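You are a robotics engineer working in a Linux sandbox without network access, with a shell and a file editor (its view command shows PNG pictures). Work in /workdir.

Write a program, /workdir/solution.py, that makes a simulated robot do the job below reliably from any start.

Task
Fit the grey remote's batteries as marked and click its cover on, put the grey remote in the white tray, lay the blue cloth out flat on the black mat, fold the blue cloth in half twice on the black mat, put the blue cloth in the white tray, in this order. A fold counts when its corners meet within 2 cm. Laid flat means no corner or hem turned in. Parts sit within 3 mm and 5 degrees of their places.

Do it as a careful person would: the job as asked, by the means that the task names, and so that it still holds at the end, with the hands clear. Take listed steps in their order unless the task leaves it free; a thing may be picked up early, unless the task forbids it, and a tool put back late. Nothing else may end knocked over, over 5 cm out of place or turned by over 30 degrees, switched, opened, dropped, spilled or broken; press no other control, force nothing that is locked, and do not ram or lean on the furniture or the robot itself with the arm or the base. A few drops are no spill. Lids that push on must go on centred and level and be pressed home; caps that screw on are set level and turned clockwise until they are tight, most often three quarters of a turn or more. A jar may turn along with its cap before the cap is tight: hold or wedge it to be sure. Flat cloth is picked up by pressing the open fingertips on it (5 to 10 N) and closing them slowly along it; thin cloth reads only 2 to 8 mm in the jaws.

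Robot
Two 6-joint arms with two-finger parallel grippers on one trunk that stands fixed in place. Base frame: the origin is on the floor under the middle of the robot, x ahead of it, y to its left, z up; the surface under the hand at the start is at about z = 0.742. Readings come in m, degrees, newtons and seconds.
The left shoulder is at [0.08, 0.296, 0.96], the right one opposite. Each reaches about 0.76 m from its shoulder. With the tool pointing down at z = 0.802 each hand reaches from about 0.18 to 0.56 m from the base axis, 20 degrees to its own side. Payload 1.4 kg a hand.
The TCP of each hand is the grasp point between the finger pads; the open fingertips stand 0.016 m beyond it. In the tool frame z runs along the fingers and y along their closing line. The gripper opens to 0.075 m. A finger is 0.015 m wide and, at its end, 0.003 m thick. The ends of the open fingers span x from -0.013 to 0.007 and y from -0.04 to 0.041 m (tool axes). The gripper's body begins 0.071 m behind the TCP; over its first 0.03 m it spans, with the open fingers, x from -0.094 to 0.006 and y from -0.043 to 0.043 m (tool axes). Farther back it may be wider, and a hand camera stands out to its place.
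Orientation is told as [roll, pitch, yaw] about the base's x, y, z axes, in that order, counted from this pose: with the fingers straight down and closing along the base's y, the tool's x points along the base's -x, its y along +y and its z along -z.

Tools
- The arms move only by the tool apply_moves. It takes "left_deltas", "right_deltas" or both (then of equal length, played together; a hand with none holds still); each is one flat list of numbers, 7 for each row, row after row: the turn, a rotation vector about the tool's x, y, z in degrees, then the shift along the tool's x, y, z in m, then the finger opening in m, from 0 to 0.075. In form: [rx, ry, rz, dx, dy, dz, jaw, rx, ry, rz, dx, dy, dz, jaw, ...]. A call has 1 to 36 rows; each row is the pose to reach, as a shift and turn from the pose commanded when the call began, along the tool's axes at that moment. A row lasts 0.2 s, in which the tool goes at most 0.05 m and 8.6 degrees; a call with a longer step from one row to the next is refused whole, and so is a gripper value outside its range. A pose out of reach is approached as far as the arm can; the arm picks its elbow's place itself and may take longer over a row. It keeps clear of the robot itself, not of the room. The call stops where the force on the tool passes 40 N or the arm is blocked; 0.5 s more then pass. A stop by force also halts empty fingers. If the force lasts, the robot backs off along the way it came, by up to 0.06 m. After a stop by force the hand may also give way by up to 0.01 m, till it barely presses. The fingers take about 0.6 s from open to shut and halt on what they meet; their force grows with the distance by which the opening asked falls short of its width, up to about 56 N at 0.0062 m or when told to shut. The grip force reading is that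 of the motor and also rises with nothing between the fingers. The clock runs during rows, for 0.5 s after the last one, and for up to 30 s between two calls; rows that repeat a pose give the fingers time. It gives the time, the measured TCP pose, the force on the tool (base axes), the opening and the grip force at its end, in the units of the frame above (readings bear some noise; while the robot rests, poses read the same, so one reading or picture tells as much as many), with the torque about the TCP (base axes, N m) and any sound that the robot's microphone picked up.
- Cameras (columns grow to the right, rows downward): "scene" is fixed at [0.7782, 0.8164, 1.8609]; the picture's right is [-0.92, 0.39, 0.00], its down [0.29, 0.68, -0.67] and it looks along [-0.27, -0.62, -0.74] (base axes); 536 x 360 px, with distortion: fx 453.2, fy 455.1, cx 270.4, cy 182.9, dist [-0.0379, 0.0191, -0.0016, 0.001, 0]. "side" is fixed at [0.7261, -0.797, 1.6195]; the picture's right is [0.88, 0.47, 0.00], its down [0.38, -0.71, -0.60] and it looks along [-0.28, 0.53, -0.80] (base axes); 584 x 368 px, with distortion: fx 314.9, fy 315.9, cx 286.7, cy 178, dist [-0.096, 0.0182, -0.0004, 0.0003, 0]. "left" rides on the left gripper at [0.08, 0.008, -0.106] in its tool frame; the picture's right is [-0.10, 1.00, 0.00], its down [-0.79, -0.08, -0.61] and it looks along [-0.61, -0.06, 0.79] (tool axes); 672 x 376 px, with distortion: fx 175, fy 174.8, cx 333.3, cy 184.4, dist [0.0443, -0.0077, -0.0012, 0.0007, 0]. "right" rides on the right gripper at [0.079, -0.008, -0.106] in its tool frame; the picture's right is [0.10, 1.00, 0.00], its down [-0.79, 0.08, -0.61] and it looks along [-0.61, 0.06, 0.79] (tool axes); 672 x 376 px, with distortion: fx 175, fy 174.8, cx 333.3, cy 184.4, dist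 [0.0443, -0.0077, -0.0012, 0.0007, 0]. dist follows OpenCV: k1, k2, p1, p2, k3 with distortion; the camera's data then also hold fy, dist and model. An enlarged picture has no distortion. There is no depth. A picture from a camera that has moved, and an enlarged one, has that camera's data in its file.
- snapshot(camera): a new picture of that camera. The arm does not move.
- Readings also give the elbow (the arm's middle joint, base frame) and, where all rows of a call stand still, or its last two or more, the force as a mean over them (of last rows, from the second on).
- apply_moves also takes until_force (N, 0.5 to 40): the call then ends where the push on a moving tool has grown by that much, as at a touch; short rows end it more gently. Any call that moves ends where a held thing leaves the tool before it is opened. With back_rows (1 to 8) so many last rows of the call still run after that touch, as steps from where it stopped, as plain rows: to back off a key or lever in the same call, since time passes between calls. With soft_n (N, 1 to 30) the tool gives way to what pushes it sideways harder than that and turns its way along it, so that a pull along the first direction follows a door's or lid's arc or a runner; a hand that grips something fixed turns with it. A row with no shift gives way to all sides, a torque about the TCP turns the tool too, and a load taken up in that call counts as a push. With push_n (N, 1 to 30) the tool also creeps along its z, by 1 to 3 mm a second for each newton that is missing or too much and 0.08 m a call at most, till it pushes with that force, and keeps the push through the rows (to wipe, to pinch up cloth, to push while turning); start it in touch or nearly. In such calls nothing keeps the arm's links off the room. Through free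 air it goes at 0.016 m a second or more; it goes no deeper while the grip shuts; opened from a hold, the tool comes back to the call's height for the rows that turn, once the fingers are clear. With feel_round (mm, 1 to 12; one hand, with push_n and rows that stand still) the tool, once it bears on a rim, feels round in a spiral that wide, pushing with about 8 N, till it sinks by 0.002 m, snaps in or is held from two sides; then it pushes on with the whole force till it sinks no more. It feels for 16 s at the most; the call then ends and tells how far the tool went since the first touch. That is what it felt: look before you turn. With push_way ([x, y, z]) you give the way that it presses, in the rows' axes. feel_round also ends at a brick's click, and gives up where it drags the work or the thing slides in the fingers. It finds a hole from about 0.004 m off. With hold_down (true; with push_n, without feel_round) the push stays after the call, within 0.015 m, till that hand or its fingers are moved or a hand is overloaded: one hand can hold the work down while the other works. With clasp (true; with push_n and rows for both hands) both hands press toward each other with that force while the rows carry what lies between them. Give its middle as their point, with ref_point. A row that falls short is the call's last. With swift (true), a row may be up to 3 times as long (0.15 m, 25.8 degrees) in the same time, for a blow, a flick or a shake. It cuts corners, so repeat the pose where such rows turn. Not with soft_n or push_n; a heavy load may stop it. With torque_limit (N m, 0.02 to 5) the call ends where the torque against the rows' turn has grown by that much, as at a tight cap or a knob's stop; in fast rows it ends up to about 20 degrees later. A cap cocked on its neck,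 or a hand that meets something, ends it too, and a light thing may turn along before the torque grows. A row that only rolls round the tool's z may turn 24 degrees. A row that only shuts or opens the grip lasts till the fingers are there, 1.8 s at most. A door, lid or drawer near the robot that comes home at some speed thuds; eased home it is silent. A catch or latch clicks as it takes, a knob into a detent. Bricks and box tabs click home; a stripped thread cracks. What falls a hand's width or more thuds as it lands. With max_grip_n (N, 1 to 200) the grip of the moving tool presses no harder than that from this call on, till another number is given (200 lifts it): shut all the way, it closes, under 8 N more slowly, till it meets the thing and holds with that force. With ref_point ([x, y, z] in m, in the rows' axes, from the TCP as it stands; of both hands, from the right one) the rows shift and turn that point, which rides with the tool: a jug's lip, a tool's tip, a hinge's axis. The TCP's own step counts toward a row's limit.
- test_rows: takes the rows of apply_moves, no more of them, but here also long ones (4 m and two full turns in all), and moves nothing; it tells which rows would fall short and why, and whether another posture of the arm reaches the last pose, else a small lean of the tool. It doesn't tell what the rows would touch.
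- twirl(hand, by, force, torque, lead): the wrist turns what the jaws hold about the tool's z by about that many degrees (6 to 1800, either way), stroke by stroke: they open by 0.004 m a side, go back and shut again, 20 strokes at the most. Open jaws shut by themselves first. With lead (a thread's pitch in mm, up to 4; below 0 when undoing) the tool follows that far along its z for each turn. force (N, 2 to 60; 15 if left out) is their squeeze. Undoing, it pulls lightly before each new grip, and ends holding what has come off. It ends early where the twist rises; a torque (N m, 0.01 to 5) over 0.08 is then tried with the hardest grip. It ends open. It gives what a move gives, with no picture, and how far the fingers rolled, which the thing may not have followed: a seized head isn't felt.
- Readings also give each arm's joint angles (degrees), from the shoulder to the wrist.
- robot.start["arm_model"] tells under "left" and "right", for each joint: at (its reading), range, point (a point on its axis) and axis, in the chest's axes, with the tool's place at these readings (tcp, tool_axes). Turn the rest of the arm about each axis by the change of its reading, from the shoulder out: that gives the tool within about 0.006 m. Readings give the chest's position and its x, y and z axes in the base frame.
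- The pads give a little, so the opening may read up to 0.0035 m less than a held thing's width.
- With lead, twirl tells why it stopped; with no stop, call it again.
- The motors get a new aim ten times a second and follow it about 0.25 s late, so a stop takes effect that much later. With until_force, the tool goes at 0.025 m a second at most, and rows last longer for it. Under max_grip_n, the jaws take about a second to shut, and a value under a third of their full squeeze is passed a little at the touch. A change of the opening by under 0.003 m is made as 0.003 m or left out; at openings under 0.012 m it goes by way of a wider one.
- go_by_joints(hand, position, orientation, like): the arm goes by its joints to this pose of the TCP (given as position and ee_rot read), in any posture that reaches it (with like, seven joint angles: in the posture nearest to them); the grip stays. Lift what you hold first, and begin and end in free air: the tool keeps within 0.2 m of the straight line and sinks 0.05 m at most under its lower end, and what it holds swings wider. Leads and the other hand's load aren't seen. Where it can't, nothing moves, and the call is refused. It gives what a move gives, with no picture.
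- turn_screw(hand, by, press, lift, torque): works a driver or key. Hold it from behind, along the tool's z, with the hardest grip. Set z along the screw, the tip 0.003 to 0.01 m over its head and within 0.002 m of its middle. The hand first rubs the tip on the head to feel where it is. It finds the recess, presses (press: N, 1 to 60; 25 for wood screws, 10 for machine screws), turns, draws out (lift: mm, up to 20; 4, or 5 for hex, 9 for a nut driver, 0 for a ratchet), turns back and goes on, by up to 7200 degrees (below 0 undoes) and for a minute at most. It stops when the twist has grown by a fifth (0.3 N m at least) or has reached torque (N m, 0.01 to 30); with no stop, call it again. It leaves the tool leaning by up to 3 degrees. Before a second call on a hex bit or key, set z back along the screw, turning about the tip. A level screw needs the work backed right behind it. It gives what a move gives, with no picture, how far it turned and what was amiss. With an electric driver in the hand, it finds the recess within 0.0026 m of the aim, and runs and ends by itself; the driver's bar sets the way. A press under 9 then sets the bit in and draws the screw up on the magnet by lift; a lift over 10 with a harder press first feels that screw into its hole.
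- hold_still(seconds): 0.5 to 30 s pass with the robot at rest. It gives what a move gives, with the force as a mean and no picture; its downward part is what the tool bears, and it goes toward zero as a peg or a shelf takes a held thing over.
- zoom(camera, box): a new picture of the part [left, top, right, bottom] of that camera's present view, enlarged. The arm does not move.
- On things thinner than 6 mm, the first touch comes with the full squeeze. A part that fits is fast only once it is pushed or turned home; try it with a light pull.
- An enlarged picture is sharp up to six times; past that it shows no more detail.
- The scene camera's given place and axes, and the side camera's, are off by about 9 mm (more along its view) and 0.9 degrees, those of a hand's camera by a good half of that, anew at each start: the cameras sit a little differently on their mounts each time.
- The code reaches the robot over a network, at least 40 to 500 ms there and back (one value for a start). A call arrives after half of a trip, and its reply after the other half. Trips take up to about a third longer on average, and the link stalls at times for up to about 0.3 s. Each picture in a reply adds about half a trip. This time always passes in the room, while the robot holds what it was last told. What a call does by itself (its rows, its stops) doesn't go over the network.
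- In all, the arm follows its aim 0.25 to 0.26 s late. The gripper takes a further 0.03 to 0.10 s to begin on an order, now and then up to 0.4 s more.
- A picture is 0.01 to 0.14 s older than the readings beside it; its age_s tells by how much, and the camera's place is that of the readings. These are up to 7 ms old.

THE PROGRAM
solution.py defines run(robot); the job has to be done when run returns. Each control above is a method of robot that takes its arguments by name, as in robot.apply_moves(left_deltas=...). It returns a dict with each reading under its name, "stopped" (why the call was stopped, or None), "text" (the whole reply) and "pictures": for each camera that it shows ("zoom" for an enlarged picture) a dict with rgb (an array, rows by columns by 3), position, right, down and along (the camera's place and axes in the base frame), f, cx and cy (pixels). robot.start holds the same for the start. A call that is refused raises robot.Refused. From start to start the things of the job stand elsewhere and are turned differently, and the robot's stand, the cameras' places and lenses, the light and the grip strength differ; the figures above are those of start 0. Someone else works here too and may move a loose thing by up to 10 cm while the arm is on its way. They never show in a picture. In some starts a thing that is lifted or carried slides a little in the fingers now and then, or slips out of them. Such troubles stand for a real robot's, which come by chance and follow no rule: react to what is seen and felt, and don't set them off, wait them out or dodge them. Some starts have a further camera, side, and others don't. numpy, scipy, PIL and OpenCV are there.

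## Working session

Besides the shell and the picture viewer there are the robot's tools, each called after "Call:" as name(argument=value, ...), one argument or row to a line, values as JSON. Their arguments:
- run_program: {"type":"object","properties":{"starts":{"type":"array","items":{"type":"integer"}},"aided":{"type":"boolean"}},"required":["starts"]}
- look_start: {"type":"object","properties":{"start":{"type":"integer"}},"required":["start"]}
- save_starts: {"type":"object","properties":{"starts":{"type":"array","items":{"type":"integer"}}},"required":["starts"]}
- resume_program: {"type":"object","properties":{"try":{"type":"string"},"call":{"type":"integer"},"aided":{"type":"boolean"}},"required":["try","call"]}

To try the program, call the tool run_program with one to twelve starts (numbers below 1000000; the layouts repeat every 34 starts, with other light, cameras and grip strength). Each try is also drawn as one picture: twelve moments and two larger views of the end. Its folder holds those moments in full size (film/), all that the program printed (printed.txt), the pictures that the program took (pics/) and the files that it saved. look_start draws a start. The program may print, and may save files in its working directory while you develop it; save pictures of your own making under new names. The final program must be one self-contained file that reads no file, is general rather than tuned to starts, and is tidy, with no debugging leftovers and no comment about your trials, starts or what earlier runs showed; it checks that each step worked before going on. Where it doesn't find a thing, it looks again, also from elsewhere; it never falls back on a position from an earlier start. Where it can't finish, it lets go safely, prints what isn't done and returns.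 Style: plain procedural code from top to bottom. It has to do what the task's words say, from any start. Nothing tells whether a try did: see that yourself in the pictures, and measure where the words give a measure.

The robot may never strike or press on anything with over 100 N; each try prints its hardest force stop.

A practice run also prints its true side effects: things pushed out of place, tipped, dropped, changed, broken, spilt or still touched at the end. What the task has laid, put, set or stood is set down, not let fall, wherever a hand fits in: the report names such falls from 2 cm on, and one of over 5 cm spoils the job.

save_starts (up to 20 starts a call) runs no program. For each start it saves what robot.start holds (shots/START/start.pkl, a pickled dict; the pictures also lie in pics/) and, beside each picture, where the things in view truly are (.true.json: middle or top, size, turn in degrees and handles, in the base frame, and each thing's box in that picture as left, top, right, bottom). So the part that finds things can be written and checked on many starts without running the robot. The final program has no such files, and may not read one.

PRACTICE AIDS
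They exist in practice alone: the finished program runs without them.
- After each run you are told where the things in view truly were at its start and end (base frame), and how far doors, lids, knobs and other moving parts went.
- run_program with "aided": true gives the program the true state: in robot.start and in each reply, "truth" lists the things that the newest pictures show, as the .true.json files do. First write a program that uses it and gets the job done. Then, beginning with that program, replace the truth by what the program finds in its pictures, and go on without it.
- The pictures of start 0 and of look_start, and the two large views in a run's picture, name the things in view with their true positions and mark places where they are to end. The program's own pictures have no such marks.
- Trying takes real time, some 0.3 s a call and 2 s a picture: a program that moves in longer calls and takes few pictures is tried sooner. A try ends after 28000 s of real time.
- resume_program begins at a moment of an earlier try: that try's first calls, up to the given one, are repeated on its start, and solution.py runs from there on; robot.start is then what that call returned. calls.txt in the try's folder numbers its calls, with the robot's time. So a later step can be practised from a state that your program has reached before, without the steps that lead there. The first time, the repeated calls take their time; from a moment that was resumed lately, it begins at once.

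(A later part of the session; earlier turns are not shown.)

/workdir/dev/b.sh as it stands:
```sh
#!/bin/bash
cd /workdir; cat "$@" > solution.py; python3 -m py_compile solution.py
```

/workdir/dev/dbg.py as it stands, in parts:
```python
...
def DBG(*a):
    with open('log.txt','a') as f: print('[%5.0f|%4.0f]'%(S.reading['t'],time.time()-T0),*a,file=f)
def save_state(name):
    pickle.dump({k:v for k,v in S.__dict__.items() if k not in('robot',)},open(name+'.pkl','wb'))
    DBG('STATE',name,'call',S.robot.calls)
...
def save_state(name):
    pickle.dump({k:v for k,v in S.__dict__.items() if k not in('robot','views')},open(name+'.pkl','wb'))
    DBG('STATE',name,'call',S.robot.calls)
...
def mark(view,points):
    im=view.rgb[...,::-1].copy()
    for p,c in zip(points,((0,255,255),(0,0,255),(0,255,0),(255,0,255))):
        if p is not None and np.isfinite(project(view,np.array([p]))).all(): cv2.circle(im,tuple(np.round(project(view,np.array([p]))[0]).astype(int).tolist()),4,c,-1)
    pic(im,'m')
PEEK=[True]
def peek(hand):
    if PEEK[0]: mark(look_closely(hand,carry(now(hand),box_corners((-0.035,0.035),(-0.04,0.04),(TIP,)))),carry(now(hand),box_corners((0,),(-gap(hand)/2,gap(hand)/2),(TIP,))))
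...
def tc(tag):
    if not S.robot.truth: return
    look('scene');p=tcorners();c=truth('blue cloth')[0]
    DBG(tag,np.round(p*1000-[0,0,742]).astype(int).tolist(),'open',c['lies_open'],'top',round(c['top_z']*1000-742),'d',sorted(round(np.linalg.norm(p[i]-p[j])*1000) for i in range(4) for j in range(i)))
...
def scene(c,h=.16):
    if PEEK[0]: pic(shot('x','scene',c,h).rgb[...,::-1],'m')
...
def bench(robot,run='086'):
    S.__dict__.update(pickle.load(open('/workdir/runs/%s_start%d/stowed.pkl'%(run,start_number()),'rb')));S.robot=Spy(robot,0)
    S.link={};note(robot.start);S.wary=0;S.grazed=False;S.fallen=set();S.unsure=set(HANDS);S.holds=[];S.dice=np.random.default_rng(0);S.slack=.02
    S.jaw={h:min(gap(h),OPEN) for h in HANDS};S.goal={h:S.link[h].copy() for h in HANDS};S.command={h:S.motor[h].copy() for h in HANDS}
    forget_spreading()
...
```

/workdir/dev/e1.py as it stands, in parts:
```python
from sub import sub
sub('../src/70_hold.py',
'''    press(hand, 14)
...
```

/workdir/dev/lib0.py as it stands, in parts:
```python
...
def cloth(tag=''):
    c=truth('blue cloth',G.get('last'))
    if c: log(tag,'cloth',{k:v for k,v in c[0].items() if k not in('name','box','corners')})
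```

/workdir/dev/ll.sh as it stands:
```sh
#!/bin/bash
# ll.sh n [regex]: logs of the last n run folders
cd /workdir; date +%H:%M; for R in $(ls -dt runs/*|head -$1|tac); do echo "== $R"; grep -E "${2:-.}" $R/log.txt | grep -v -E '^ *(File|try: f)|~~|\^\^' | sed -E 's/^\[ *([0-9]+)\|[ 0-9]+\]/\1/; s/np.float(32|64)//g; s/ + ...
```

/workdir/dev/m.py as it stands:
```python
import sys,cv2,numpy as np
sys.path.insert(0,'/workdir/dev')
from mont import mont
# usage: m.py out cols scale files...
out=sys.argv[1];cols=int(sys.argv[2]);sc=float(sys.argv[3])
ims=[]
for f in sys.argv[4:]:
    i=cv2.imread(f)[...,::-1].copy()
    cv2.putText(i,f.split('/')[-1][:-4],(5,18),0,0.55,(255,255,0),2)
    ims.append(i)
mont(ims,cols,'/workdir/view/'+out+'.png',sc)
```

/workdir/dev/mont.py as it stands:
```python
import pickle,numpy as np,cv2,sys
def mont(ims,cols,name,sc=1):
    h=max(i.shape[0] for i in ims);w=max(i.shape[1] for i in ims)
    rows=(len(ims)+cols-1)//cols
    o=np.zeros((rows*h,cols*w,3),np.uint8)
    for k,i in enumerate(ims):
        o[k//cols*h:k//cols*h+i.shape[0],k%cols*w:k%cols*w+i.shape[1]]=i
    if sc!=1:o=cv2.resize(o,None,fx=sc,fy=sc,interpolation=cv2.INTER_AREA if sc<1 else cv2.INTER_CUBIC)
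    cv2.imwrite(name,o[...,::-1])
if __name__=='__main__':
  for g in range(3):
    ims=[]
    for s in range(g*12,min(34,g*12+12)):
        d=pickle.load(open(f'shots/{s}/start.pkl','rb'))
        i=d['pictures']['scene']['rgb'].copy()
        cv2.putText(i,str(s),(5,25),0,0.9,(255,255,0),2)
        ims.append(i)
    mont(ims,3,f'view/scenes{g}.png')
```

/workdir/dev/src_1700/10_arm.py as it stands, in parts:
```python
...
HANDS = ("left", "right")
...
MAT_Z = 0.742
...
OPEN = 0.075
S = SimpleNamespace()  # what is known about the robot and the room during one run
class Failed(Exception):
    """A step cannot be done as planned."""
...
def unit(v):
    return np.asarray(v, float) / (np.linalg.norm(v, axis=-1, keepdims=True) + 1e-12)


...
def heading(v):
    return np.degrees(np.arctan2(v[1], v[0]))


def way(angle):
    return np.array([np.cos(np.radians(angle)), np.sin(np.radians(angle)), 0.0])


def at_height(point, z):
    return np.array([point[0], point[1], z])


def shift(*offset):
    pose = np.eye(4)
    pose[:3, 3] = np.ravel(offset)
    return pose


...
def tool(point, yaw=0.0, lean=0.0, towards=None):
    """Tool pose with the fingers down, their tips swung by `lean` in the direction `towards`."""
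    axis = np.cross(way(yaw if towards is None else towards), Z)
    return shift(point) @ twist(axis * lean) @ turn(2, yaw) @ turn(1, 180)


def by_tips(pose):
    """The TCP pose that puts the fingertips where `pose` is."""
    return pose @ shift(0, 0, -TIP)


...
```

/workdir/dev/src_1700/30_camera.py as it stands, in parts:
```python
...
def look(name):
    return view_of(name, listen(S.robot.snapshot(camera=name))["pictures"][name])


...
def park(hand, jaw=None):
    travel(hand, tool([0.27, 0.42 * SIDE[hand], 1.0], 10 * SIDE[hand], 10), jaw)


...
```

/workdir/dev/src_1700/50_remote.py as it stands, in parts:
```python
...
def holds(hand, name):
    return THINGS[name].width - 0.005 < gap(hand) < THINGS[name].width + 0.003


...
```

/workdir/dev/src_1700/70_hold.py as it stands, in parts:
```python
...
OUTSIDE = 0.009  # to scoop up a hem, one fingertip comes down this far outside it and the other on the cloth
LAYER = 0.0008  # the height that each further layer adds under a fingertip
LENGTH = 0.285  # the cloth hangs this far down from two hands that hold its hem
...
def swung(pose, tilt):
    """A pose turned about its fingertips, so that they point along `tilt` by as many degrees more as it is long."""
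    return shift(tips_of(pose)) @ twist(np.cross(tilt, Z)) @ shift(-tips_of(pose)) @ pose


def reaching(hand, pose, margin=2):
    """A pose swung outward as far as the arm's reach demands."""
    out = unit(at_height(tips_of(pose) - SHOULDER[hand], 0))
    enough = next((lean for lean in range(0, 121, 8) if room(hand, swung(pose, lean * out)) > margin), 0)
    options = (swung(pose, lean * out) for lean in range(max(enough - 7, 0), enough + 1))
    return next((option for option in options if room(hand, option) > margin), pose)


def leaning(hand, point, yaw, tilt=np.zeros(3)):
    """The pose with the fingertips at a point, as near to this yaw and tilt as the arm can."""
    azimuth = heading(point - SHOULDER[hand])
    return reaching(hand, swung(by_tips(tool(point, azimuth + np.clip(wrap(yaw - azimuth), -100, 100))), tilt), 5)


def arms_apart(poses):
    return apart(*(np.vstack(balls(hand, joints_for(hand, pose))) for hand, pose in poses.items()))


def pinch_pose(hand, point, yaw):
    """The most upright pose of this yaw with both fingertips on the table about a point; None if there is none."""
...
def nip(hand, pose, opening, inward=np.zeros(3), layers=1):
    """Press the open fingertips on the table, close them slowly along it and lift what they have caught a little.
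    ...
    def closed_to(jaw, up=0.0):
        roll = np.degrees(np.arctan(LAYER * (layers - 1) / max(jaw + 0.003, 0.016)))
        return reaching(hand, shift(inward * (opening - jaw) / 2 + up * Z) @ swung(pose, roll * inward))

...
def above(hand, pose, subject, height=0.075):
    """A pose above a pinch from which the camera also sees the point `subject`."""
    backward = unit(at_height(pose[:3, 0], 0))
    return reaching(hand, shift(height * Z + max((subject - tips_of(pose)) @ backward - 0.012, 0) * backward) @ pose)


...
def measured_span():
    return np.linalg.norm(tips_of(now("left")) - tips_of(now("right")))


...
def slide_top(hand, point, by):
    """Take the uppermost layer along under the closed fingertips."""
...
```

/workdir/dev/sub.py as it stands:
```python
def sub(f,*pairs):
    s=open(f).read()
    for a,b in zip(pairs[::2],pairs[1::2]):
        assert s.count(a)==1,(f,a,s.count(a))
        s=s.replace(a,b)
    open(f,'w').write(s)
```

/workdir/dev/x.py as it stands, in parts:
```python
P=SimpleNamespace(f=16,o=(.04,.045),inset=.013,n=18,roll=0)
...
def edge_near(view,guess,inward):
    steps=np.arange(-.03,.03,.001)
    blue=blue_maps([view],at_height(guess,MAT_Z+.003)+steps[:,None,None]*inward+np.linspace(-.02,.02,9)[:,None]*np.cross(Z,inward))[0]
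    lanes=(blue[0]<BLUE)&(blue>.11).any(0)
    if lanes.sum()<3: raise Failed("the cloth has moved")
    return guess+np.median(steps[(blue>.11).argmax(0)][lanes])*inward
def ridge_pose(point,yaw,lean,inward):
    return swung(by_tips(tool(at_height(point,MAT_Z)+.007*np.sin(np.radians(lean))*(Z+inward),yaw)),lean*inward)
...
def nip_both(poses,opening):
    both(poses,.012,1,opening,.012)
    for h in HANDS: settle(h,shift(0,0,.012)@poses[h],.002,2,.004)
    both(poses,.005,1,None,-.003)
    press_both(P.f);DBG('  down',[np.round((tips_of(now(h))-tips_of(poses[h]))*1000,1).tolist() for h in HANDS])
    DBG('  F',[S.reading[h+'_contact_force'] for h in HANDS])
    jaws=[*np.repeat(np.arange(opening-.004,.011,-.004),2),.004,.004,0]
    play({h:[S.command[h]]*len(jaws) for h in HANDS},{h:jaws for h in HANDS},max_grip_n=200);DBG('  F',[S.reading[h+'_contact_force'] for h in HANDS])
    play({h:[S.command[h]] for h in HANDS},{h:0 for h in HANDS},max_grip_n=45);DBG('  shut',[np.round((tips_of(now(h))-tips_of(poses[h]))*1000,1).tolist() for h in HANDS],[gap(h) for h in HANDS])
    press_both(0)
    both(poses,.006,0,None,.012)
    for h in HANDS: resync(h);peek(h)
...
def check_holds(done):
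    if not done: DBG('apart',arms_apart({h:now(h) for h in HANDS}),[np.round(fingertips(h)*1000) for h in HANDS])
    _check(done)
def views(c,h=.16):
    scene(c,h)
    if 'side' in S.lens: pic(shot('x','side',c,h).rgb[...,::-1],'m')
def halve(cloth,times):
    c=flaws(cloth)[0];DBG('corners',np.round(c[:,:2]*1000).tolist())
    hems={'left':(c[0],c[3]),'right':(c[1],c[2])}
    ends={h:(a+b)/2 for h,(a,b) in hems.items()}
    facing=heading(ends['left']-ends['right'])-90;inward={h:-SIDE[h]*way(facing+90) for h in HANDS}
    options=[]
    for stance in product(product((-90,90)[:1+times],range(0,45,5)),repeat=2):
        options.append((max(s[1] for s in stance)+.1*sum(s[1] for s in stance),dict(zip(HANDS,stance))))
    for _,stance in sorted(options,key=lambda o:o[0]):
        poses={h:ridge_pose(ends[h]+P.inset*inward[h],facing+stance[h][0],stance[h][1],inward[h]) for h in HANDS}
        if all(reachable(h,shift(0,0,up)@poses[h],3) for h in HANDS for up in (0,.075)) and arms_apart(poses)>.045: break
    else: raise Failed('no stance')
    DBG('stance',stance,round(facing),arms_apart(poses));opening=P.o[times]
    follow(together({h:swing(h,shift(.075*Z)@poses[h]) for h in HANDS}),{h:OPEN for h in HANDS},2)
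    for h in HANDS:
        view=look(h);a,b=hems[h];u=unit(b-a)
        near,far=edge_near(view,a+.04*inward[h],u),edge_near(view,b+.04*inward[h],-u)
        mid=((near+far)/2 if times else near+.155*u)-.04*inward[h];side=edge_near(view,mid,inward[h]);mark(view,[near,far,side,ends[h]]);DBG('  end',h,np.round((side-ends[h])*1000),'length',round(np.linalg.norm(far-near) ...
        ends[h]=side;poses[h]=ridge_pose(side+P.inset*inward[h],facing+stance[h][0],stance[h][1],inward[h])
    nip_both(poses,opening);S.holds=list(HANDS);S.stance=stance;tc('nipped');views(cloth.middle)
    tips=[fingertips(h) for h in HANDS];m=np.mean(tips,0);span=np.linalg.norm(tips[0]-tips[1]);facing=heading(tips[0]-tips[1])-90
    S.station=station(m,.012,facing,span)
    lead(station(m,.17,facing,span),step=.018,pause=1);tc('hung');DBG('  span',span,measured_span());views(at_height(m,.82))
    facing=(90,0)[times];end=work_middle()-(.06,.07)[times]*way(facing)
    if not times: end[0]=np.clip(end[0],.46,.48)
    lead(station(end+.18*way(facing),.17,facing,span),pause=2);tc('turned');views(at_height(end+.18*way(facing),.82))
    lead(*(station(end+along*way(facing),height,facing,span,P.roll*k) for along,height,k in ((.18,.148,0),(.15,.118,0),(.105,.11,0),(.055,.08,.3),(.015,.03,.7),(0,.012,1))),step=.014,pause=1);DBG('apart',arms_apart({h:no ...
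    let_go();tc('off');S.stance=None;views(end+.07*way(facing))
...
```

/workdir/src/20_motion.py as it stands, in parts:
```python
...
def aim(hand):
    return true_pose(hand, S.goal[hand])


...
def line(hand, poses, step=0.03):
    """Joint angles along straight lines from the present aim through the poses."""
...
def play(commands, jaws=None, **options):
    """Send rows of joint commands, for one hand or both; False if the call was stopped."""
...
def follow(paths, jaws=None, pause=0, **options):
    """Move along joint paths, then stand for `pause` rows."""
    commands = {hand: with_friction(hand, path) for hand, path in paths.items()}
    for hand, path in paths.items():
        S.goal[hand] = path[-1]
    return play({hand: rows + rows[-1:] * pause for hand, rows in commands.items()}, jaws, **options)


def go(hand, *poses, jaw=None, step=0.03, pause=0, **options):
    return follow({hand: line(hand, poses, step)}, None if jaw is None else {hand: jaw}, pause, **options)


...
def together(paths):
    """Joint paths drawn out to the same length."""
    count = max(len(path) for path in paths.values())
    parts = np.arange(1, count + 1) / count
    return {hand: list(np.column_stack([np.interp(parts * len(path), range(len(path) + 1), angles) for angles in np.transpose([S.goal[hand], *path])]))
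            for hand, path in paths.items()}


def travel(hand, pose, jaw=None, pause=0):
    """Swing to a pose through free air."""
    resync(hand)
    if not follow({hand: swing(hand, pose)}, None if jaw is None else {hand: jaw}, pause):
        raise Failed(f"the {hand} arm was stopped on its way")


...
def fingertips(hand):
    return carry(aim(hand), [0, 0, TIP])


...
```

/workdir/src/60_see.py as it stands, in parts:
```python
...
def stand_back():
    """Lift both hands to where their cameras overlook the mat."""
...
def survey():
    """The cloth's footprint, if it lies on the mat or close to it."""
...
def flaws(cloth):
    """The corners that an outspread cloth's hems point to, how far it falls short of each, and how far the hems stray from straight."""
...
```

```bash
cd /workdir; W=220 dev/ll.sh 1 | tail -n +3; R=$(ls -dt runs/*|head -1); python3 dev/m.py a 5 0.55 $(ls $R/m0{04,05,06,07,08,09,1?}.png 2>/dev/null)
```

```text
418 SURVEY 1 area 0.52 [(0,98,1),(1,88,4),(2,93,4),(3,89,3)]
418 now [[324,23,1],[327,9,5],[642,25,1],[633,22,11]] open 0.52 top 16 d [14,15,306,309,315,318]
418 corners [[320,28],[326,-124],[641,-132],[643,27]]
418 stance {'left': (-90,20),'right': (-90,30)} 1 0.04516876744889847
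425 end left [-1. 1. 0.] length 322
425 end right [ 0. -3. 0.] length 317
433 down [[0.8,2.4,-3.9],[-1.3,-1.3,-5.2]]
433 F [[1.3,-0.3,19.2],[0.4,-0.3,17.6]]
433 >> 16 left tool
435 F [[-0.4,0.6,3.1],[0.6,0.2,2.6]]
437 shut [[1.9,1.1,-0.5],[3.2,4.8,5.5]] [0.0019,0.0019]
442 nipped [[346,22,1],[327,3,8],[637,12,1],[610,22,9]] open 0.46 top 28 d [28,30,264,284,291,310]
446 hung [[481,23,31],[434,-34,2],[518,-10,1],[508,23,39]] open 0.14 top 185 d [28,51,57,80,87,101]
446 span 0.12746454011231217 0.1280732160224593
448 turned [[588,0,31],[517,-100,2],[552,-36,1],[623,11,47]] open 0.14 top 188 d [40,60,73,98,127,161]
454 apart 0.04533914214854333
454 placed [[541,15,1],[518,-100,1],[559,-47,1],[546,4,8]] open 0.27 top 42 d [14,53,64,67,108,117]
459 off [[541,15,1],[518,-100,1],[559,-47,1],[546,5,8]] open 0.29 top 42 d [13,54,64,67,109,117]
465 SURVEY 16 area 0.28 [(0,98,3),(1,145,2),(2,174,32),(3,107,2),(4,86,4),(5,91,4)]
465 now [[541,15,1],[518,-100,1],[559,-47,1],[546,5,8]] open 0.29 top 42 d [13,54,64,67,109,117]
465 STATE f1 call 50
```

```bash
cd /workdir; python3 - <<'E'
import sys;sys.path.insert(0,'dev')
from sub import sub
sub('dev/x.py',"f=16","f=9","""    jaws=[*np.repeat(np.arange(opening-.004,.011,-.004),2),.004,.004,0]
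    play({h:[S.command[h]]*len(jaws) for h in HANDS},{h:jaws for h in HANDS},max_grip_n=200);""","""    push={h:[S.command[h].copy()] for h in HANDS}
    for jaw in (*np.arange(opening-.006,.011,-.006),.004,0): play(push,{h:jaw for h in HANDS},max_grip_n=200)
    """)
E
dev/b.sh src/[1-9]*.py dev/dbg.py dev/x.py
```

```text
(no output)
```

Call:
resume_program(
  try="112_start71",
  call=279,
  aided=true,
)

```text
start 71: the program ran to its end; ended at 471 s after 55 calls; force stops 0; side effects: none; picture: runs/114_start71/film.png
truly, at the start (base frame, m): grey remote middle [0.436, 0.326, 0.751], turned -77.0 degrees; red battery middle [0.387, 0.179, 0.747], turned -101.0 degrees; red battery middle [0.33, 0.211, 0.747], turned 83.0 degrees; battery cover middle [0.448, 0.161, 0.747], turned 85.0 degrees; white tray top [0.464, -0.469, 0.744], turned -98.0 degrees; blue cloth middle [0.659, 0.265, 0.759], its own corners [[0.579, 0.303, 0.741], [0.588, 0.209, 0.741], [0.729, 0.256, 0.741], [0.651, 0.355, 0.741]], 25% lying open; black mat top [0.486, -0.08, 0.742], turned -90.0 degrees; battery rest middle [0.319, 0.3, 0.745], turned -90.0 degrees
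truly, at the end (base frame, m): grey remote middle [0.436, 0.326, 0.751], turned -77.0 degrees; red battery middle [0.387, 0.179, 0.747], turned -101.0 degrees; red battery middle [0.33, 0.211, 0.747], turned 83.0 degrees; battery cover middle [0.448, 0.161, 0.747], turned 85.0 degrees; white tray top [0.464, -0.469, 0.744], turned -98.0 degrees; blue cloth middle [0.483, -0.093, 0.751], its own corners [[0.542, 0.005, 0.743], [0.531, -0.155, 0.743], [0.548, -0.039, 0.752], [0.545, 0.002, 0.752]], 32% lying open; black mat top [0.486, -0.08, 0.742], turned -90.0 degrees; battery rest middle [0.319, 0.3, 0.745], turned -90.0 degrees; white tray middle [0.464, -0.469, 0.752], turned -98.0 degrees
```

```bash
cd /workdir; W=220 dev/ll.sh 1 | tail -n +7; R=$(ls -dt runs/*|head -1); python3 dev/m.py a 5 0.55 $(ls $R/m0{04,05,06,07,08,09,1?}.png 2>/dev/null)
```

```text
425 end left [-1. 1. 0.] length 322
425 end right [ 0. -3. 0.] length 317
432 down [[0.7,1.6,-2.4],[-1.4,-0.4,-3.8]]
432 F [[3.4,-1.4,12.6],[-2.1,-0.6,12]]
433 >> 16 left tool
436 >> 19 left tool
440 F [[-5.2,3.4,12.1],[-0.5,0.1,10.5]]
441 shut [[0.2,2,-2.8],[11.7,0.5,-3.4]] [0.0019,0.0019]
446 nipped [[345,14,1],[328,-4,8],[637,13,1],[610,22,9]] open 0.46 top 31 d [26,30,265,283,292,309]
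450 hung [[487,18,30],[420,-98,4],[538,-19,1],[507,23,38]] open 0.13 top 184 d [22,64,69,136,141,153]
450 span 0.12748979464936694 0.1280866879177385
453 turned [[580,5,26],[534,-151,4],[564,-32,1],[612,11,38]] open 0.12 top 183 d [35,48,75,123,164,183]
458 apart 0.045995562076660224
458 placed [[543,9,1],[533,-151,1],[550,-35,9],[546,6,10]] open 0.3 top 40 d [10,41,45,118,158,160]
463 off [[543,9,1],[533,-151,1],[550,-35,10],[546,6,10]] open 0.32 top 39 d [10,41,45,118,158,160]
469 SURVEY 16 area 0.31 [(0,119,2),(1,156,3),(2,171,6),(3,99,3),(4,90,5),(5,115,3),(6,95,3)]
469 now [[543,9,1],[533,-151,1],[550,-35,10],[546,6,10]] open 0.32 top 39 d [10,41,45,118,158,160]
469 STATE f1 call 55
```

```bash
cd /workdir; python3 - <<'E'
import sys;sys.path.insert(0,'dev')
from sub import sub
sub('dev/x.py',"ridge_pose(side+P.inset*inward[h]","ridge_pose(side+(.006 if times and h=='left' else P.inset)*inward[h]","f=9","f=7",
"    push={h:","    [peek(h) for h in HANDS]\n    push={h:")
E
dev/b.sh src/[1-9]*.py dev/dbg.py dev/x.py
```

```text
(no output)
```

Call:
resume_program(
  try="112_start71",
  call=279,
  aided=true,
)

```text
start 71: the program ran to its end; ended at 473 s after 58 calls; force stops 0; side effects: none; picture: runs/115_start71/film.png
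truly, at the start (base frame, m): grey remote middle [0.436, 0.326, 0.751], turned -77.0 degrees; red battery middle [0.387, 0.179, 0.747], turned -101.0 degrees; red battery middle [0.33, 0.211, 0.747], turned 83.0 degrees; battery cover middle [0.448, 0.161, 0.747], turned 85.0 degrees; white tray top [0.464, -0.469, 0.744], turned -98.0 degrees; blue cloth middle [0.659, 0.265, 0.759], its own corners [[0.579, 0.303, 0.741], [0.588, 0.209, 0.741], [0.729, 0.256, 0.741], [0.651, 0.355, 0.741]], 25% lying open; black mat top [0.486, -0.08, 0.742], turned -90.0 degrees; battery rest middle [0.319, 0.3, 0.745], turned -90.0 degrees
truly, at the end (base frame, m): grey remote middle [0.436, 0.326, 0.751], turned -77.0 degrees; red battery middle [0.387, 0.179, 0.747], turned -101.0 degrees; red battery middle [0.33, 0.211, 0.747], turned 83.0 degrees; battery cover middle [0.448, 0.161, 0.747], turned 85.0 degrees; white tray top [0.464, -0.469, 0.744], turned -98.0 degrees; blue cloth middle [0.488, -0.101, 0.754], its own corners [[0.542, 0.015, 0.745], [0.502, -0.127, 0.745], [0.593, -0.149, 0.743], [0.541, 0.006, 0.751]], 33% lying open; black mat top [0.486, -0.08, 0.742], turned -90.0 degrees; battery rest middle [0.319, 0.3, 0.745], turned -90.0 degrees; white tray middle [0.464, -0.469, 0.752], turned -98.0 degrees
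```

```bash
cd /workdir; W=220 dev/ll.sh 1 | tail -n +7; R=$(ls -dt runs/*|head -1); python3 dev/m.py a 4 0.65 $(ls $R/m0{04,05,06,07,09,11,15,17,19}.png 2>/dev/null)
```

```text
425 end left [-0. -0. 0.] length 323
425 end right [ 0. -2. 0.] length 316
433 down [[-1.3,0.4,-2.6],[-0.6,-1,-2.7]]
433 F [[-0.8,0.7,9.5],[0,-0.6,8.7]]
435 >> 19 left tool
438 >> 22 left tool
442 F [[-1.7,0.3,9.5],[0,1,9.4]]
443 shut [[-1.1,-0,-2.5],[4.6,-1,-2.7]] [0.0019,0.0019]
448 nipped [[344,23,1],[327,4,8],[640,16,1],[615,22,9]] open 0.46 top 34 d [26,27,271,289,296,313]
451 hung [[489,24,32],[416,-77,4],[554,-70,1],[502,20,36]] open 0.14 top 184 d [14,109,118,128,133,138]
451 span 0.13281413736586606 0.13269511073815626
454 turned [[592,10,29],[504,-123,4],[595,-107,1],[621,6,38]] open 0.13 top 181 d [31,92,120,122,162,178]
460 apart 0.05096532149855239
460 placed [[543,19,2],[504,-123,3],[594,-145,1],[542,10,10]] open 0.3 top 40 d [12,93,139,148,163,171]
465 off [[543,19,3],[504,-123,3],[595,-145,1],[542,10,9]] open 0.33 top 39 d [11,94,139,148,164,172]
471 SURVEY 18 area 0.32 [(0,113,4),(1,79,5),(2,94,2),(3,90,5),(4,110,4)]
471 now [[543,19,3],[504,-123,3],[595,-145,1],[542,10,9]] open 0.33 top 39 d [11,94,139,148,164,172]
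471 STATE f1 call 58
```

View /workdir/view/a.png

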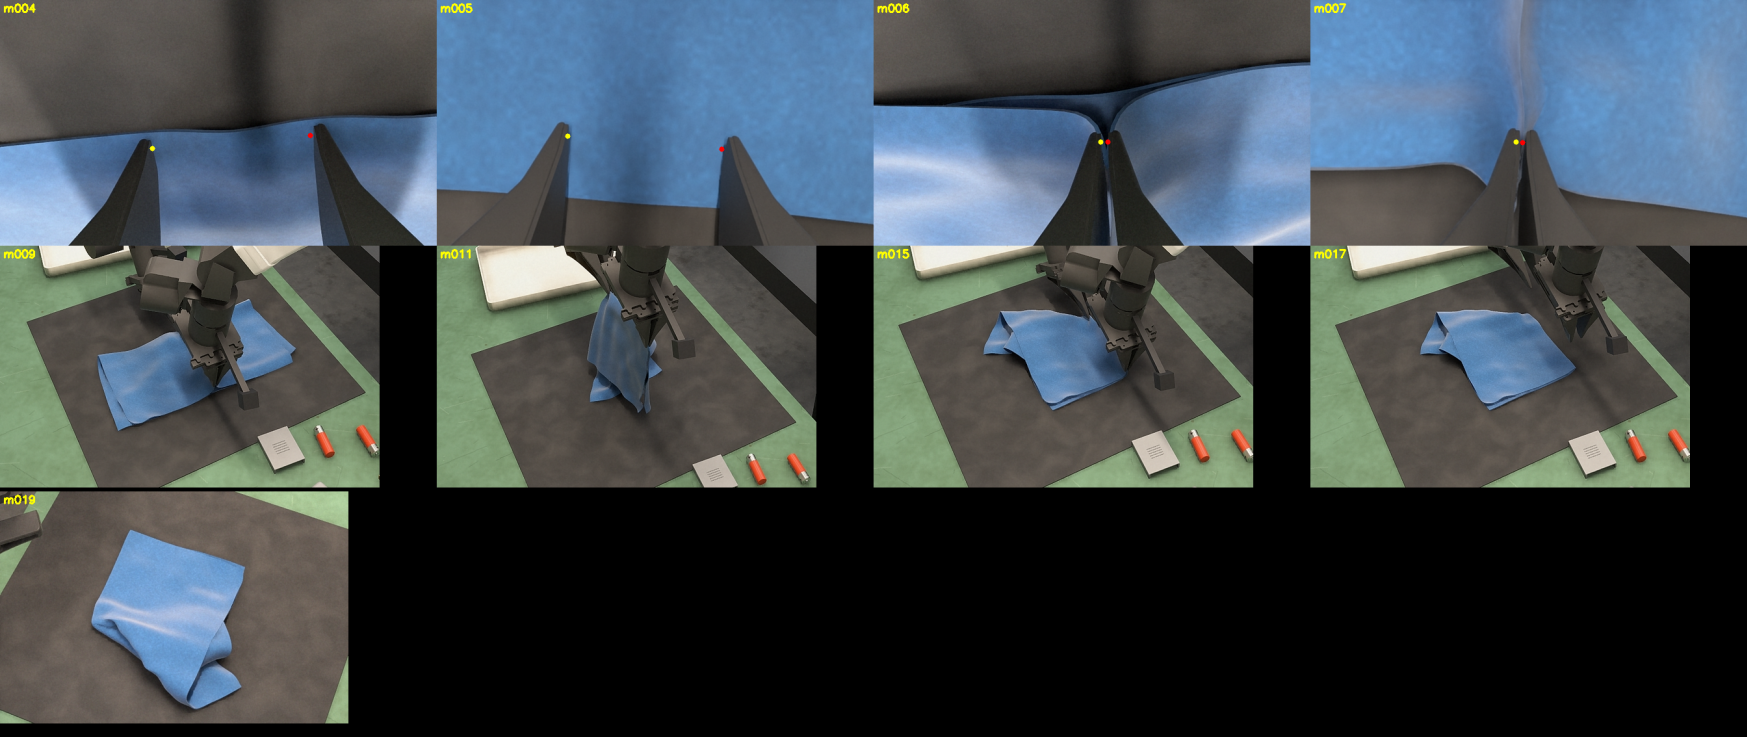

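```bash
cd /workdir; python3 - <<'E'
import sys;sys.path.insert(0,'dev')
from sub import sub
sub('dev/x.py',"    options=[]\n","    if times: slide_top('right',ends['left']+.075*inward['left'],.016*inward['left']);stand_back();scene(cloth.middle,.12)\n    options=[]\n","side+(.006 if","side+(.007 if")
E
dev/b.sh src/[1-9]*.py dev/dbg.py dev/x.py
```

```text
(no output)
```

Call:
resume_program(
  try="112_start71",
  call=279,
  aided=true,
)

```text
start 71: the program ran to its end; ended at 488 s after 68 calls; force stops 0; side effects: none; picture: runs/116_start71/film.png
truly, at the start (base frame, m): grey remote middle [0.436, 0.326, 0.751], turned -77.0 degrees; red battery middle [0.387, 0.179, 0.747], turned -101.0 degrees; red battery middle [0.33, 0.211, 0.747], turned 83.0 degrees; battery cover middle [0.448, 0.161, 0.747], turned 85.0 degrees; white tray top [0.464, -0.469, 0.744], turned -98.0 degrees; blue cloth middle [0.659, 0.265, 0.759], its own corners [[0.579, 0.303, 0.741], [0.588, 0.209, 0.741], [0.729, 0.256, 0.741], [0.651, 0.355, 0.741]], 25% lying open; black mat top [0.486, -0.08, 0.742], turned -90.0 degrees; battery rest middle [0.319, 0.3, 0.745], turned -90.0 degrees
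truly, at the end (base frame, m): grey remote middle [0.436, 0.326, 0.751], turned -77.0 degrees; red battery middle [0.387, 0.179, 0.747], turned -101.0 degrees; red battery middle [0.33, 0.211, 0.747], turned 83.0 degrees; battery cover middle [0.448, 0.161, 0.747], turned 85.0 degrees; white tray top [0.464, -0.469, 0.744], turned -98.0 degrees; blue cloth middle [0.482, -0.104, 0.755], its own corners [[0.548, -0.02, 0.744], [0.51, -0.111, 0.743], [0.554, -0.109, 0.755], [0.522, 0.014, 0.749]], 28% lying open; black mat top [0.486, -0.08, 0.742], turned -90.0 degrees; battery rest middle [0.319, 0.3, 0.745], turned -90.0 degrees; white tray middle [0.464, -0.469, 0.752], turned -98.0 degrees
```

```bash
cd /workdir; W=220 dev/ll.sh 1 | tail -n +5; R=$(ls -dt runs/*|head -1); python3 dev/m.py a 4 0.65 $(ls $R/m0{02,05,07,10,12,16,18,20}.png 2>/dev/null)
```

```text
419 corners [[321,27],[325,-124],[641,-132],[643,28]]
430 slid right [ 0. -16.] rest [-2. 1.]
433 slid [[332,20,1],[327,9,6],[642,25,1],[627,17,12]] open 0.5 top 16 d [13,20,295,300,310,315]
437 stance {'left': (-90,20),'right': (-90,30)} 0 0.04550815646408775
442 end left [ 3. -5. 0.] length 317
442 end right [ 3. -4. 0.] length 318
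448 down [[0.7,0.6,-2.7],[1.9,0.2,-3]]
448 F [[2.5,-1.9,11.9],[1.5,-0.1,9.3]]
451 >> 30 left tool
455 >> 33 left tool
457 F [[1.7,0.2,10.9],[-2.1,0,10.2]]
458 shut [[9.8,-0.8,-2.8],[0.4,1.5,-3.2]] [0.0015,0.0019]
463 nipped [[342,17,3],[338,12,4],[634,21,1],[604,23,10]] open 0.46 top 37 d [6,31,262,266,292,296]
466 hung [[483,-14,20],[441,-72,4],[550,-63,1],[500,23,56]] open 0.14 top 187 d [55,73,85,109,113,124]
466 span 0.12885345562027753 0.12671345287348865
469 turned [[572,-18,20],[509,-101,1],[550,-89,13],[587,19,58]] open 0.12 top 185 d [44,55,75,106,123,155]
475 apart 0.0475109522038359
475 placed [[550,-16,2],[512,-107,1],[556,-106,13],[523,18,7]] open 0.27 top 46 d [43,46,91,99,126,128]
480 off [[550,-16,2],[512,-107,1],[556,-105,13],[523,18,7]] open 0.28 top 41 d [43,46,90,99,126,127]
486 SURVEY 19 area 0.27 [(0,114,3),(1,153,4),(2,120,5),(3,140,8),(4,110,3),(5,109,2),(6,115,3)]
486 now [[550,-16,2],[512,-107,1],[556,-105,13],[523,18,7]] open 0.28 top 41 d [43,46,90,99,126,127]
486 STATE f1 call 68
```

View /workdir/view/a.png

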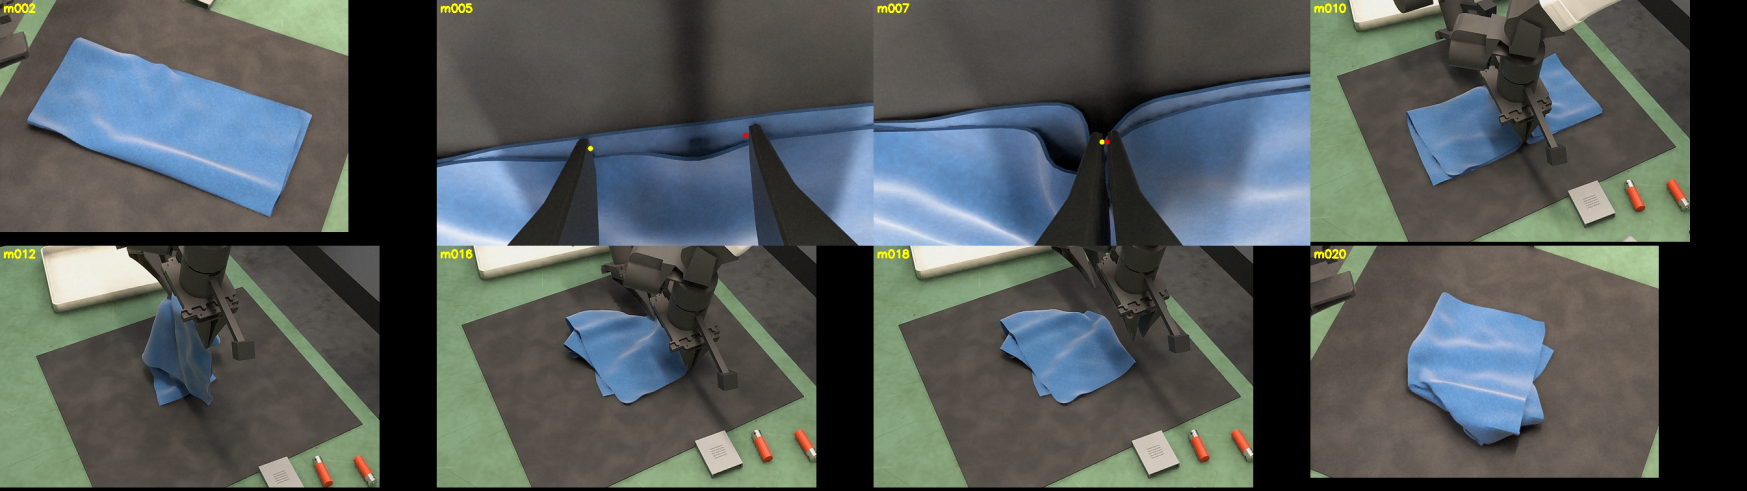

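```bash
cd /workdir
python3 - <<'E'
import sys;sys.path.insert(0,'dev')
from sub import sub
sub('src/70_hold.py','LAYER = 0.0008 ','LAYER = 0.0026 ','max(jaw + 0.003, 0.016)','max(jaw + 0.003, 0.025)')
s=open('dev/x.py').read()
s=s[:s.index('@guard')]+'''
def ends_of(hand,view,a,b,inward):
    u=unit(b-a);near,far=edge_near(view,a+.04*inward,u),edge_near(view,b+.04*inward,-u)
    side=edge_near(view,(near+far)/2-.04*inward,inward);mark(view,[near,far,side]);return side
def second(cloth):
    c=flaws(cloth)[0];ends={'left':(c[0]+c[3])/2,'right':(c[1]+c[2])/2}
    facing=heading(ends['left']-ends['right'])-90;inward=way(facing-90);ahead=way(facing)
    park('right')
    def scoop(p): return pinch_pose('left',p+(P.o2/2-OUTSIDE)*inward,facing)
    travel('left',above('left',scoop(ends['left']),ends['left']-.06*ahead,.1),P.o2,pause=2)
    ends['left']=ends_of('left',look('left'),c[0],c[3],inward)
    if nip('left',scoop(ends['left']),P.o2,inward,2) is None: raise Failed('empty')
    S.holds=['left'];at={'left':fingertips('left')};tc('scooped')
    def held(h,along,up,roll=0):
        p=at_height(at[h]+along*ahead,MAT_Z+up)
        if h=='right': return reaching(h,by_tips(tool(p,facing+90)),4)
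        return reaching(h,swung(by_tips(tool(p-P.out*inward,facing)),roll*inward),4)
    check_holds(go('left',held('left',0,.03,60),step=.012,pause=1));tc('rolled');peek('left');views(cloth.middle)
    pose=lambda p:ridge_pose(p-.013*inward,facing+90,0,-inward)
    travel('right',shift(0,0,.075)@pose(ends['right']),OPEN,pause=2)
    ends['right']=ends_of('right',look('right'),c[1],c[2],-inward);DBG('apart',arms_apart({'left':aim('left'),'right':pose(ends['right'])}))
    nip('right',pose(ends['right']),P.o[0]);S.holds.append('right');at['right']=fingertips('right');tc('nipped')
    def move(*stations,pause=1,step=.014):
        check_holds(follow(together({h:line(h,[held(h,along,up+(h=='left')*P.higher,roll) for along,up,roll in stations],step) for h in HANDS}),pause=pause))
    move((0,.04,65),(0,.09,80),(0,.17,80));tc('hung');views(at_height(cloth.middle,.82));DBG('span',measured_span())
    move((.1,.17,80),pause=2)
    move((.1,.148,80),(.07,.118,80),(.025,.11,80),(-.025,.08,75),(-.065,.03,62),(-.08,.01,56));tc('placed');views(cloth.middle,.13)
    S.holds=[];play({h:[S.command[h]]*3 for h in HANDS},{h:.018 for h in HANDS})
    follow(together({'left':line('left',[shift(-.03*inward+.008*Z-.004*ahead)@aim('left'),shift(-.05*inward+.06*Z-.004*ahead)@aim('left')],.008),'right':line('right',[held('right',-.095,.022),held('right',-.1,.07)],.008)}),pause=1);tc('off')
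P.o2,P.out,P.higher=.04,0,.01
@guard
def run(robot):
    bench(robot,'107');PEEK[0]=True
    cloth=survey();tc('now')
    second(cloth)
    cloth=survey();tc('now');scene(cloth.middle,.12);save_state('f2')
'''
open('dev/x.py','w').write(s)
E
dev/b.sh src/[1-9]*.py dev/dbg.py dev/x.py
```

```text
(no output)
```

Call:
resume_program(
  try="112_start71",
  call=279,
  aided=true,
)

```text
start 71: the program ran to its end; ended at 425 s after 11 calls; force stops 0; side effects: none; picture: runs/117_start71/film.png
truly, at the start (base frame, m): grey remote middle [0.436, 0.326, 0.751], turned -77.0 degrees; red battery middle [0.387, 0.179, 0.747], turned -101.0 degrees; red battery middle [0.33, 0.211, 0.747], turned 83.0 degrees; battery cover middle [0.448, 0.161, 0.747], turned 85.0 degrees; white tray top [0.464, -0.469, 0.744], turned -98.0 degrees; blue cloth middle [0.659, 0.265, 0.759], its own corners [[0.579, 0.303, 0.741], [0.588, 0.209, 0.741], [0.729, 0.256, 0.741], [0.651, 0.355, 0.741]], 25% lying open; black mat top [0.486, -0.08, 0.742], turned -90.0 degrees; battery rest middle [0.319, 0.3, 0.745], turned -90.0 degrees
truly, at the end (base frame, m): grey remote middle [0.436, 0.326, 0.751], turned -77.0 degrees; red battery middle [0.387, 0.179, 0.747], turned -101.0 degrees; red battery middle [0.33, 0.211, 0.747], turned 83.0 degrees; battery cover middle [0.448, 0.161, 0.747], turned 85.0 degrees; white tray top [0.464, -0.469, 0.744], turned -98.0 degrees; blue cloth middle [0.481, -0.055, 0.745], its own corners [[0.323, 0.02, 0.743], [0.326, 0.006, 0.747], [0.641, 0.021, 0.743], [0.632, 0.018, 0.753]], 52% lying open; black mat top [0.486, -0.08, 0.742], turned -90.0 degrees; battery rest middle [0.319, 0.3, 0.745], turned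 -90.0 degrees; white tray middle [0.464, -0.469, 0.752], turned -98.0 degrees; round lens middle [0.336, -0.755, 0.758], turned -90.0 degrees; round lens middle [0.386, -0.755, 0.758], turned -90.0 degrees
```

```bash
cd /workdir; W=220 dev/ll.sh 1 | tail -n +4; R=$(ls -dt runs/*|head -1); python3 dev/m.py a 4 0.65 $(ls $R/m0{03,04,05,07,11,12,14,16}.png 2>/dev/null)
```

```text
418 now [[324,23,1],[327,9,5],[642,25,1],[633,22,11]] open 0.52 top 16 d [14,15,306,309,315,318]
425 Traceback (most recent call last):
 second(cloth)
 ends['left']=ends_of('left',look('left'),c[0],c[3],inward)
 u=unit(b-a);near,far=edge_near(view,a+.04*inward,u),edge_near(view,b+.04*inward,-u)
 if lanes.sum()<3: raise Failed("the cloth has moved")
<run_path>.Failed: the cloth has movedTraceback (most recent call last):
  File "/workdir/dev/m.py", line 11, in <module>
    mont(ims,cols,'/workdir/view/'+out+'.png',sc)
    ~~~~^^^^^^^^^^^^^^^^^^^^^^^^^^^^^^^^^^^^^^^^^
  File "/workdir/dev/mont.py", line 3, in mont
    h=max(i.shape[0] for i in ims);w=max(i.shape[1] for i in ims)
ValueError: max() iterable argument is empty
```

View /workdir/view/a.png

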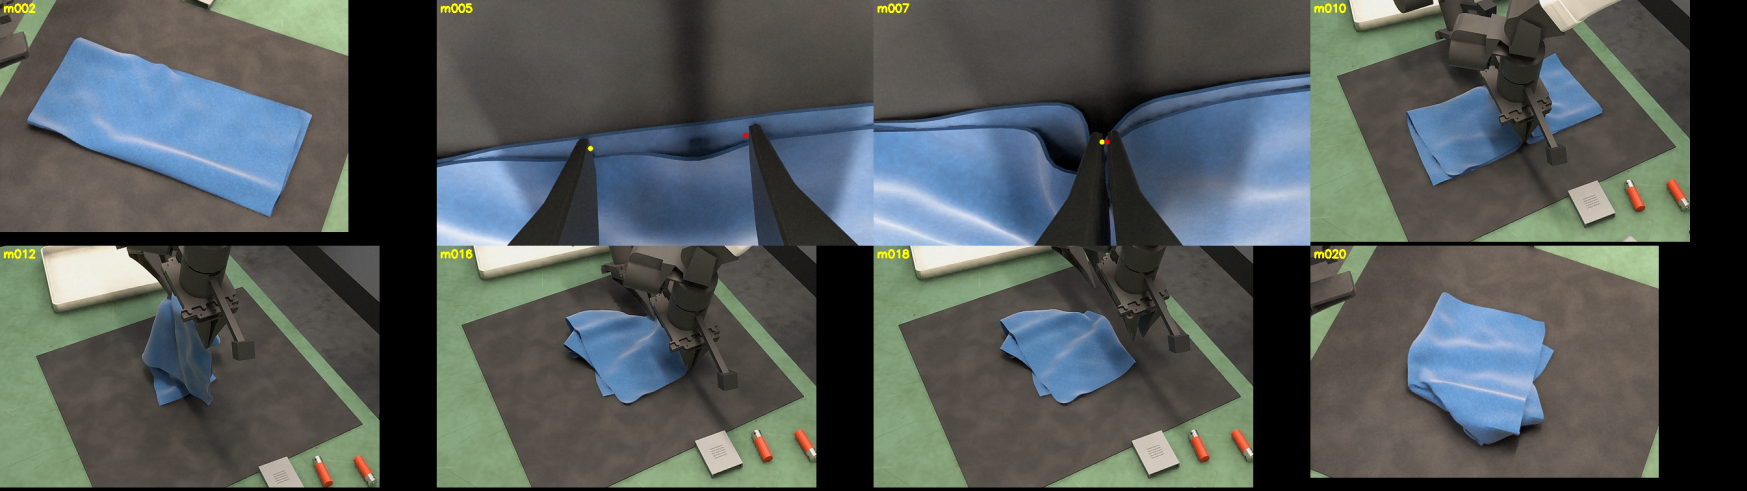

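```bash
cd /workdir; python3 - <<'E'
import sys;sys.path.insert(0,'dev')
from sub import sub
sub('dev/x.py',"""    travel('left',above('left',scoop(ends['left']),ends['left']-.06*ahead,.1),P.o2,pause=2)
    ends['left']=ends_of('left',look('left'),c[0],c[3],inward)
""","""    travel('left',leaning('left',at_height(ends['left'],MAT_Z+.09),facing-90),OPEN,pause=2)
    ends['left']=ends_of('left',look('left'),c[0],c[3],inward)
    travel('left',above('left',scoop(ends['left']),ends['left']-.02*ahead),P.o2,pause=2)
    e=edge_near(look('left'),ends['left'],inward);DBG('edge',np.round((e-ends['left'])*1000));ends['left']=e
""")
E
dev/b.sh src/[1-9]*.py dev/dbg.py dev/x.py
```

```text
(no output)
```

Call:
resume_program(
  try="112_start71",
  call=279,
  aided=true,
)

```text
start 71: the program ran to its end; ended at 503 s after 76 calls; force stops 0; side effects: none; picture: runs/118_start71/film.png
truly, at the start (base frame, m): grey remote middle [0.436, 0.326, 0.751], turned -77.0 degrees; red battery middle [0.387, 0.179, 0.747], turned -101.0 degrees; red battery middle [0.33, 0.211, 0.747], turned 83.0 degrees; battery cover middle [0.448, 0.161, 0.747], turned 85.0 degrees; white tray top [0.464, -0.469, 0.744], turned -98.0 degrees; blue cloth middle [0.659, 0.265, 0.759], its own corners [[0.579, 0.303, 0.741], [0.588, 0.209, 0.741], [0.729, 0.256, 0.741], [0.651, 0.355, 0.741]], 25% lying open; black mat top [0.486, -0.08, 0.742], turned -90.0 degrees; battery rest middle [0.319, 0.3, 0.745], turned -90.0 degrees
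truly, at the end (base frame, m): grey remote middle [0.436, 0.326, 0.751], turned -77.0 degrees; red battery middle [0.387, 0.179, 0.747], turned -101.0 degrees; red battery middle [0.33, 0.211, 0.747], turned 83.0 degrees; battery cover middle [0.448, 0.161, 0.747], turned 85.0 degrees; white tray top [0.464, -0.469, 0.744], turned -98.0 degrees; blue cloth middle [0.478, -0.089, 0.754], its own corners [[0.496, 0.04, 0.749], [0.501, -0.12, 0.743], [0.547, -0.093, 0.75], [0.535, 0.015, 0.749]], 31% lying open; black mat top [0.486, -0.08, 0.742], turned -90.0 degrees; battery rest middle [0.319, 0.3, 0.745], turned -90.0 degrees; white tray middle [0.464, -0.469, 0.752], turned -98.0 degrees
```

```bash
cd /workdir; W=220 dev/ll.sh 1 | tail -n +4; R=$(ls -dt runs/*|head -1); python3 dev/m.py a 4 0.65 $(ls $R/m0{03,04,05,07,11,12,14,16}.png 2>/dev/null)
```

```text
418 now [[324,23,1],[327,9,5],[642,25,1],[633,22,11]] open 0.52 top 16 d [14,15,306,309,315,318]
430 edge [ 0. -0. 0.]
442 >> 24 left tool
449 nip left 0.04 gap 0.0019 in -0 up -2 [(-1.3),(-1.1),(-0.5),(-1.3),(2),(2.3)]
449 scooped [[348,37,1],[329,10,6],[642,25,1],[618,32,9]] open 0.48 top 30 d [26,33,270,290,294,313]
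452 rolled [[347,36,1],[329,10,6],[642,25,1],[614,32,9]] open 0.48 top 36 d [30,32,267,286,295,313]
459 apart 0.026524840787945033
469 >> 48 left tool
477 nip right 0.04 gap 0.0019 in 0 up -2 [(0),(0),(0),(0),(0),(0)]
477 nipped [[349,29,1],[329,8,8],[640,19,1],[611,23,9]] open 0.47 top 35 d [30,30,262,282,291,311]
481 hung [[462,33,62],[445,-83,4],[566,-74,1],[493,23,50]] open 0.19 top 189 d [35,121,126,130,131,161]
481 span 0.10527144705664788
490 placed [[498,42,10],[503,-116,1],[549,-89,10],[536,18,6]] open 0.29 top 47 d [45,54,108,138,140,158]
495 off [[497,44,7],[503,-116,1],[549,-89,8],[536,19,7]] open 0.31 top 45 d [46,54,109,139,142,160]
501 SURVEY 15 area 0.30 [(0,98,0),(1,160,2),(2,147,3),(3,108,3),(4,125,1),(5,101,4),(6,119,2)]
501 now [[497,44,7],[503,-116,1],[549,-89,8],[536,19,7]] open 0.31 top 45 d [46,54,109,139,142,160]
501 STATE f2 call 76
```

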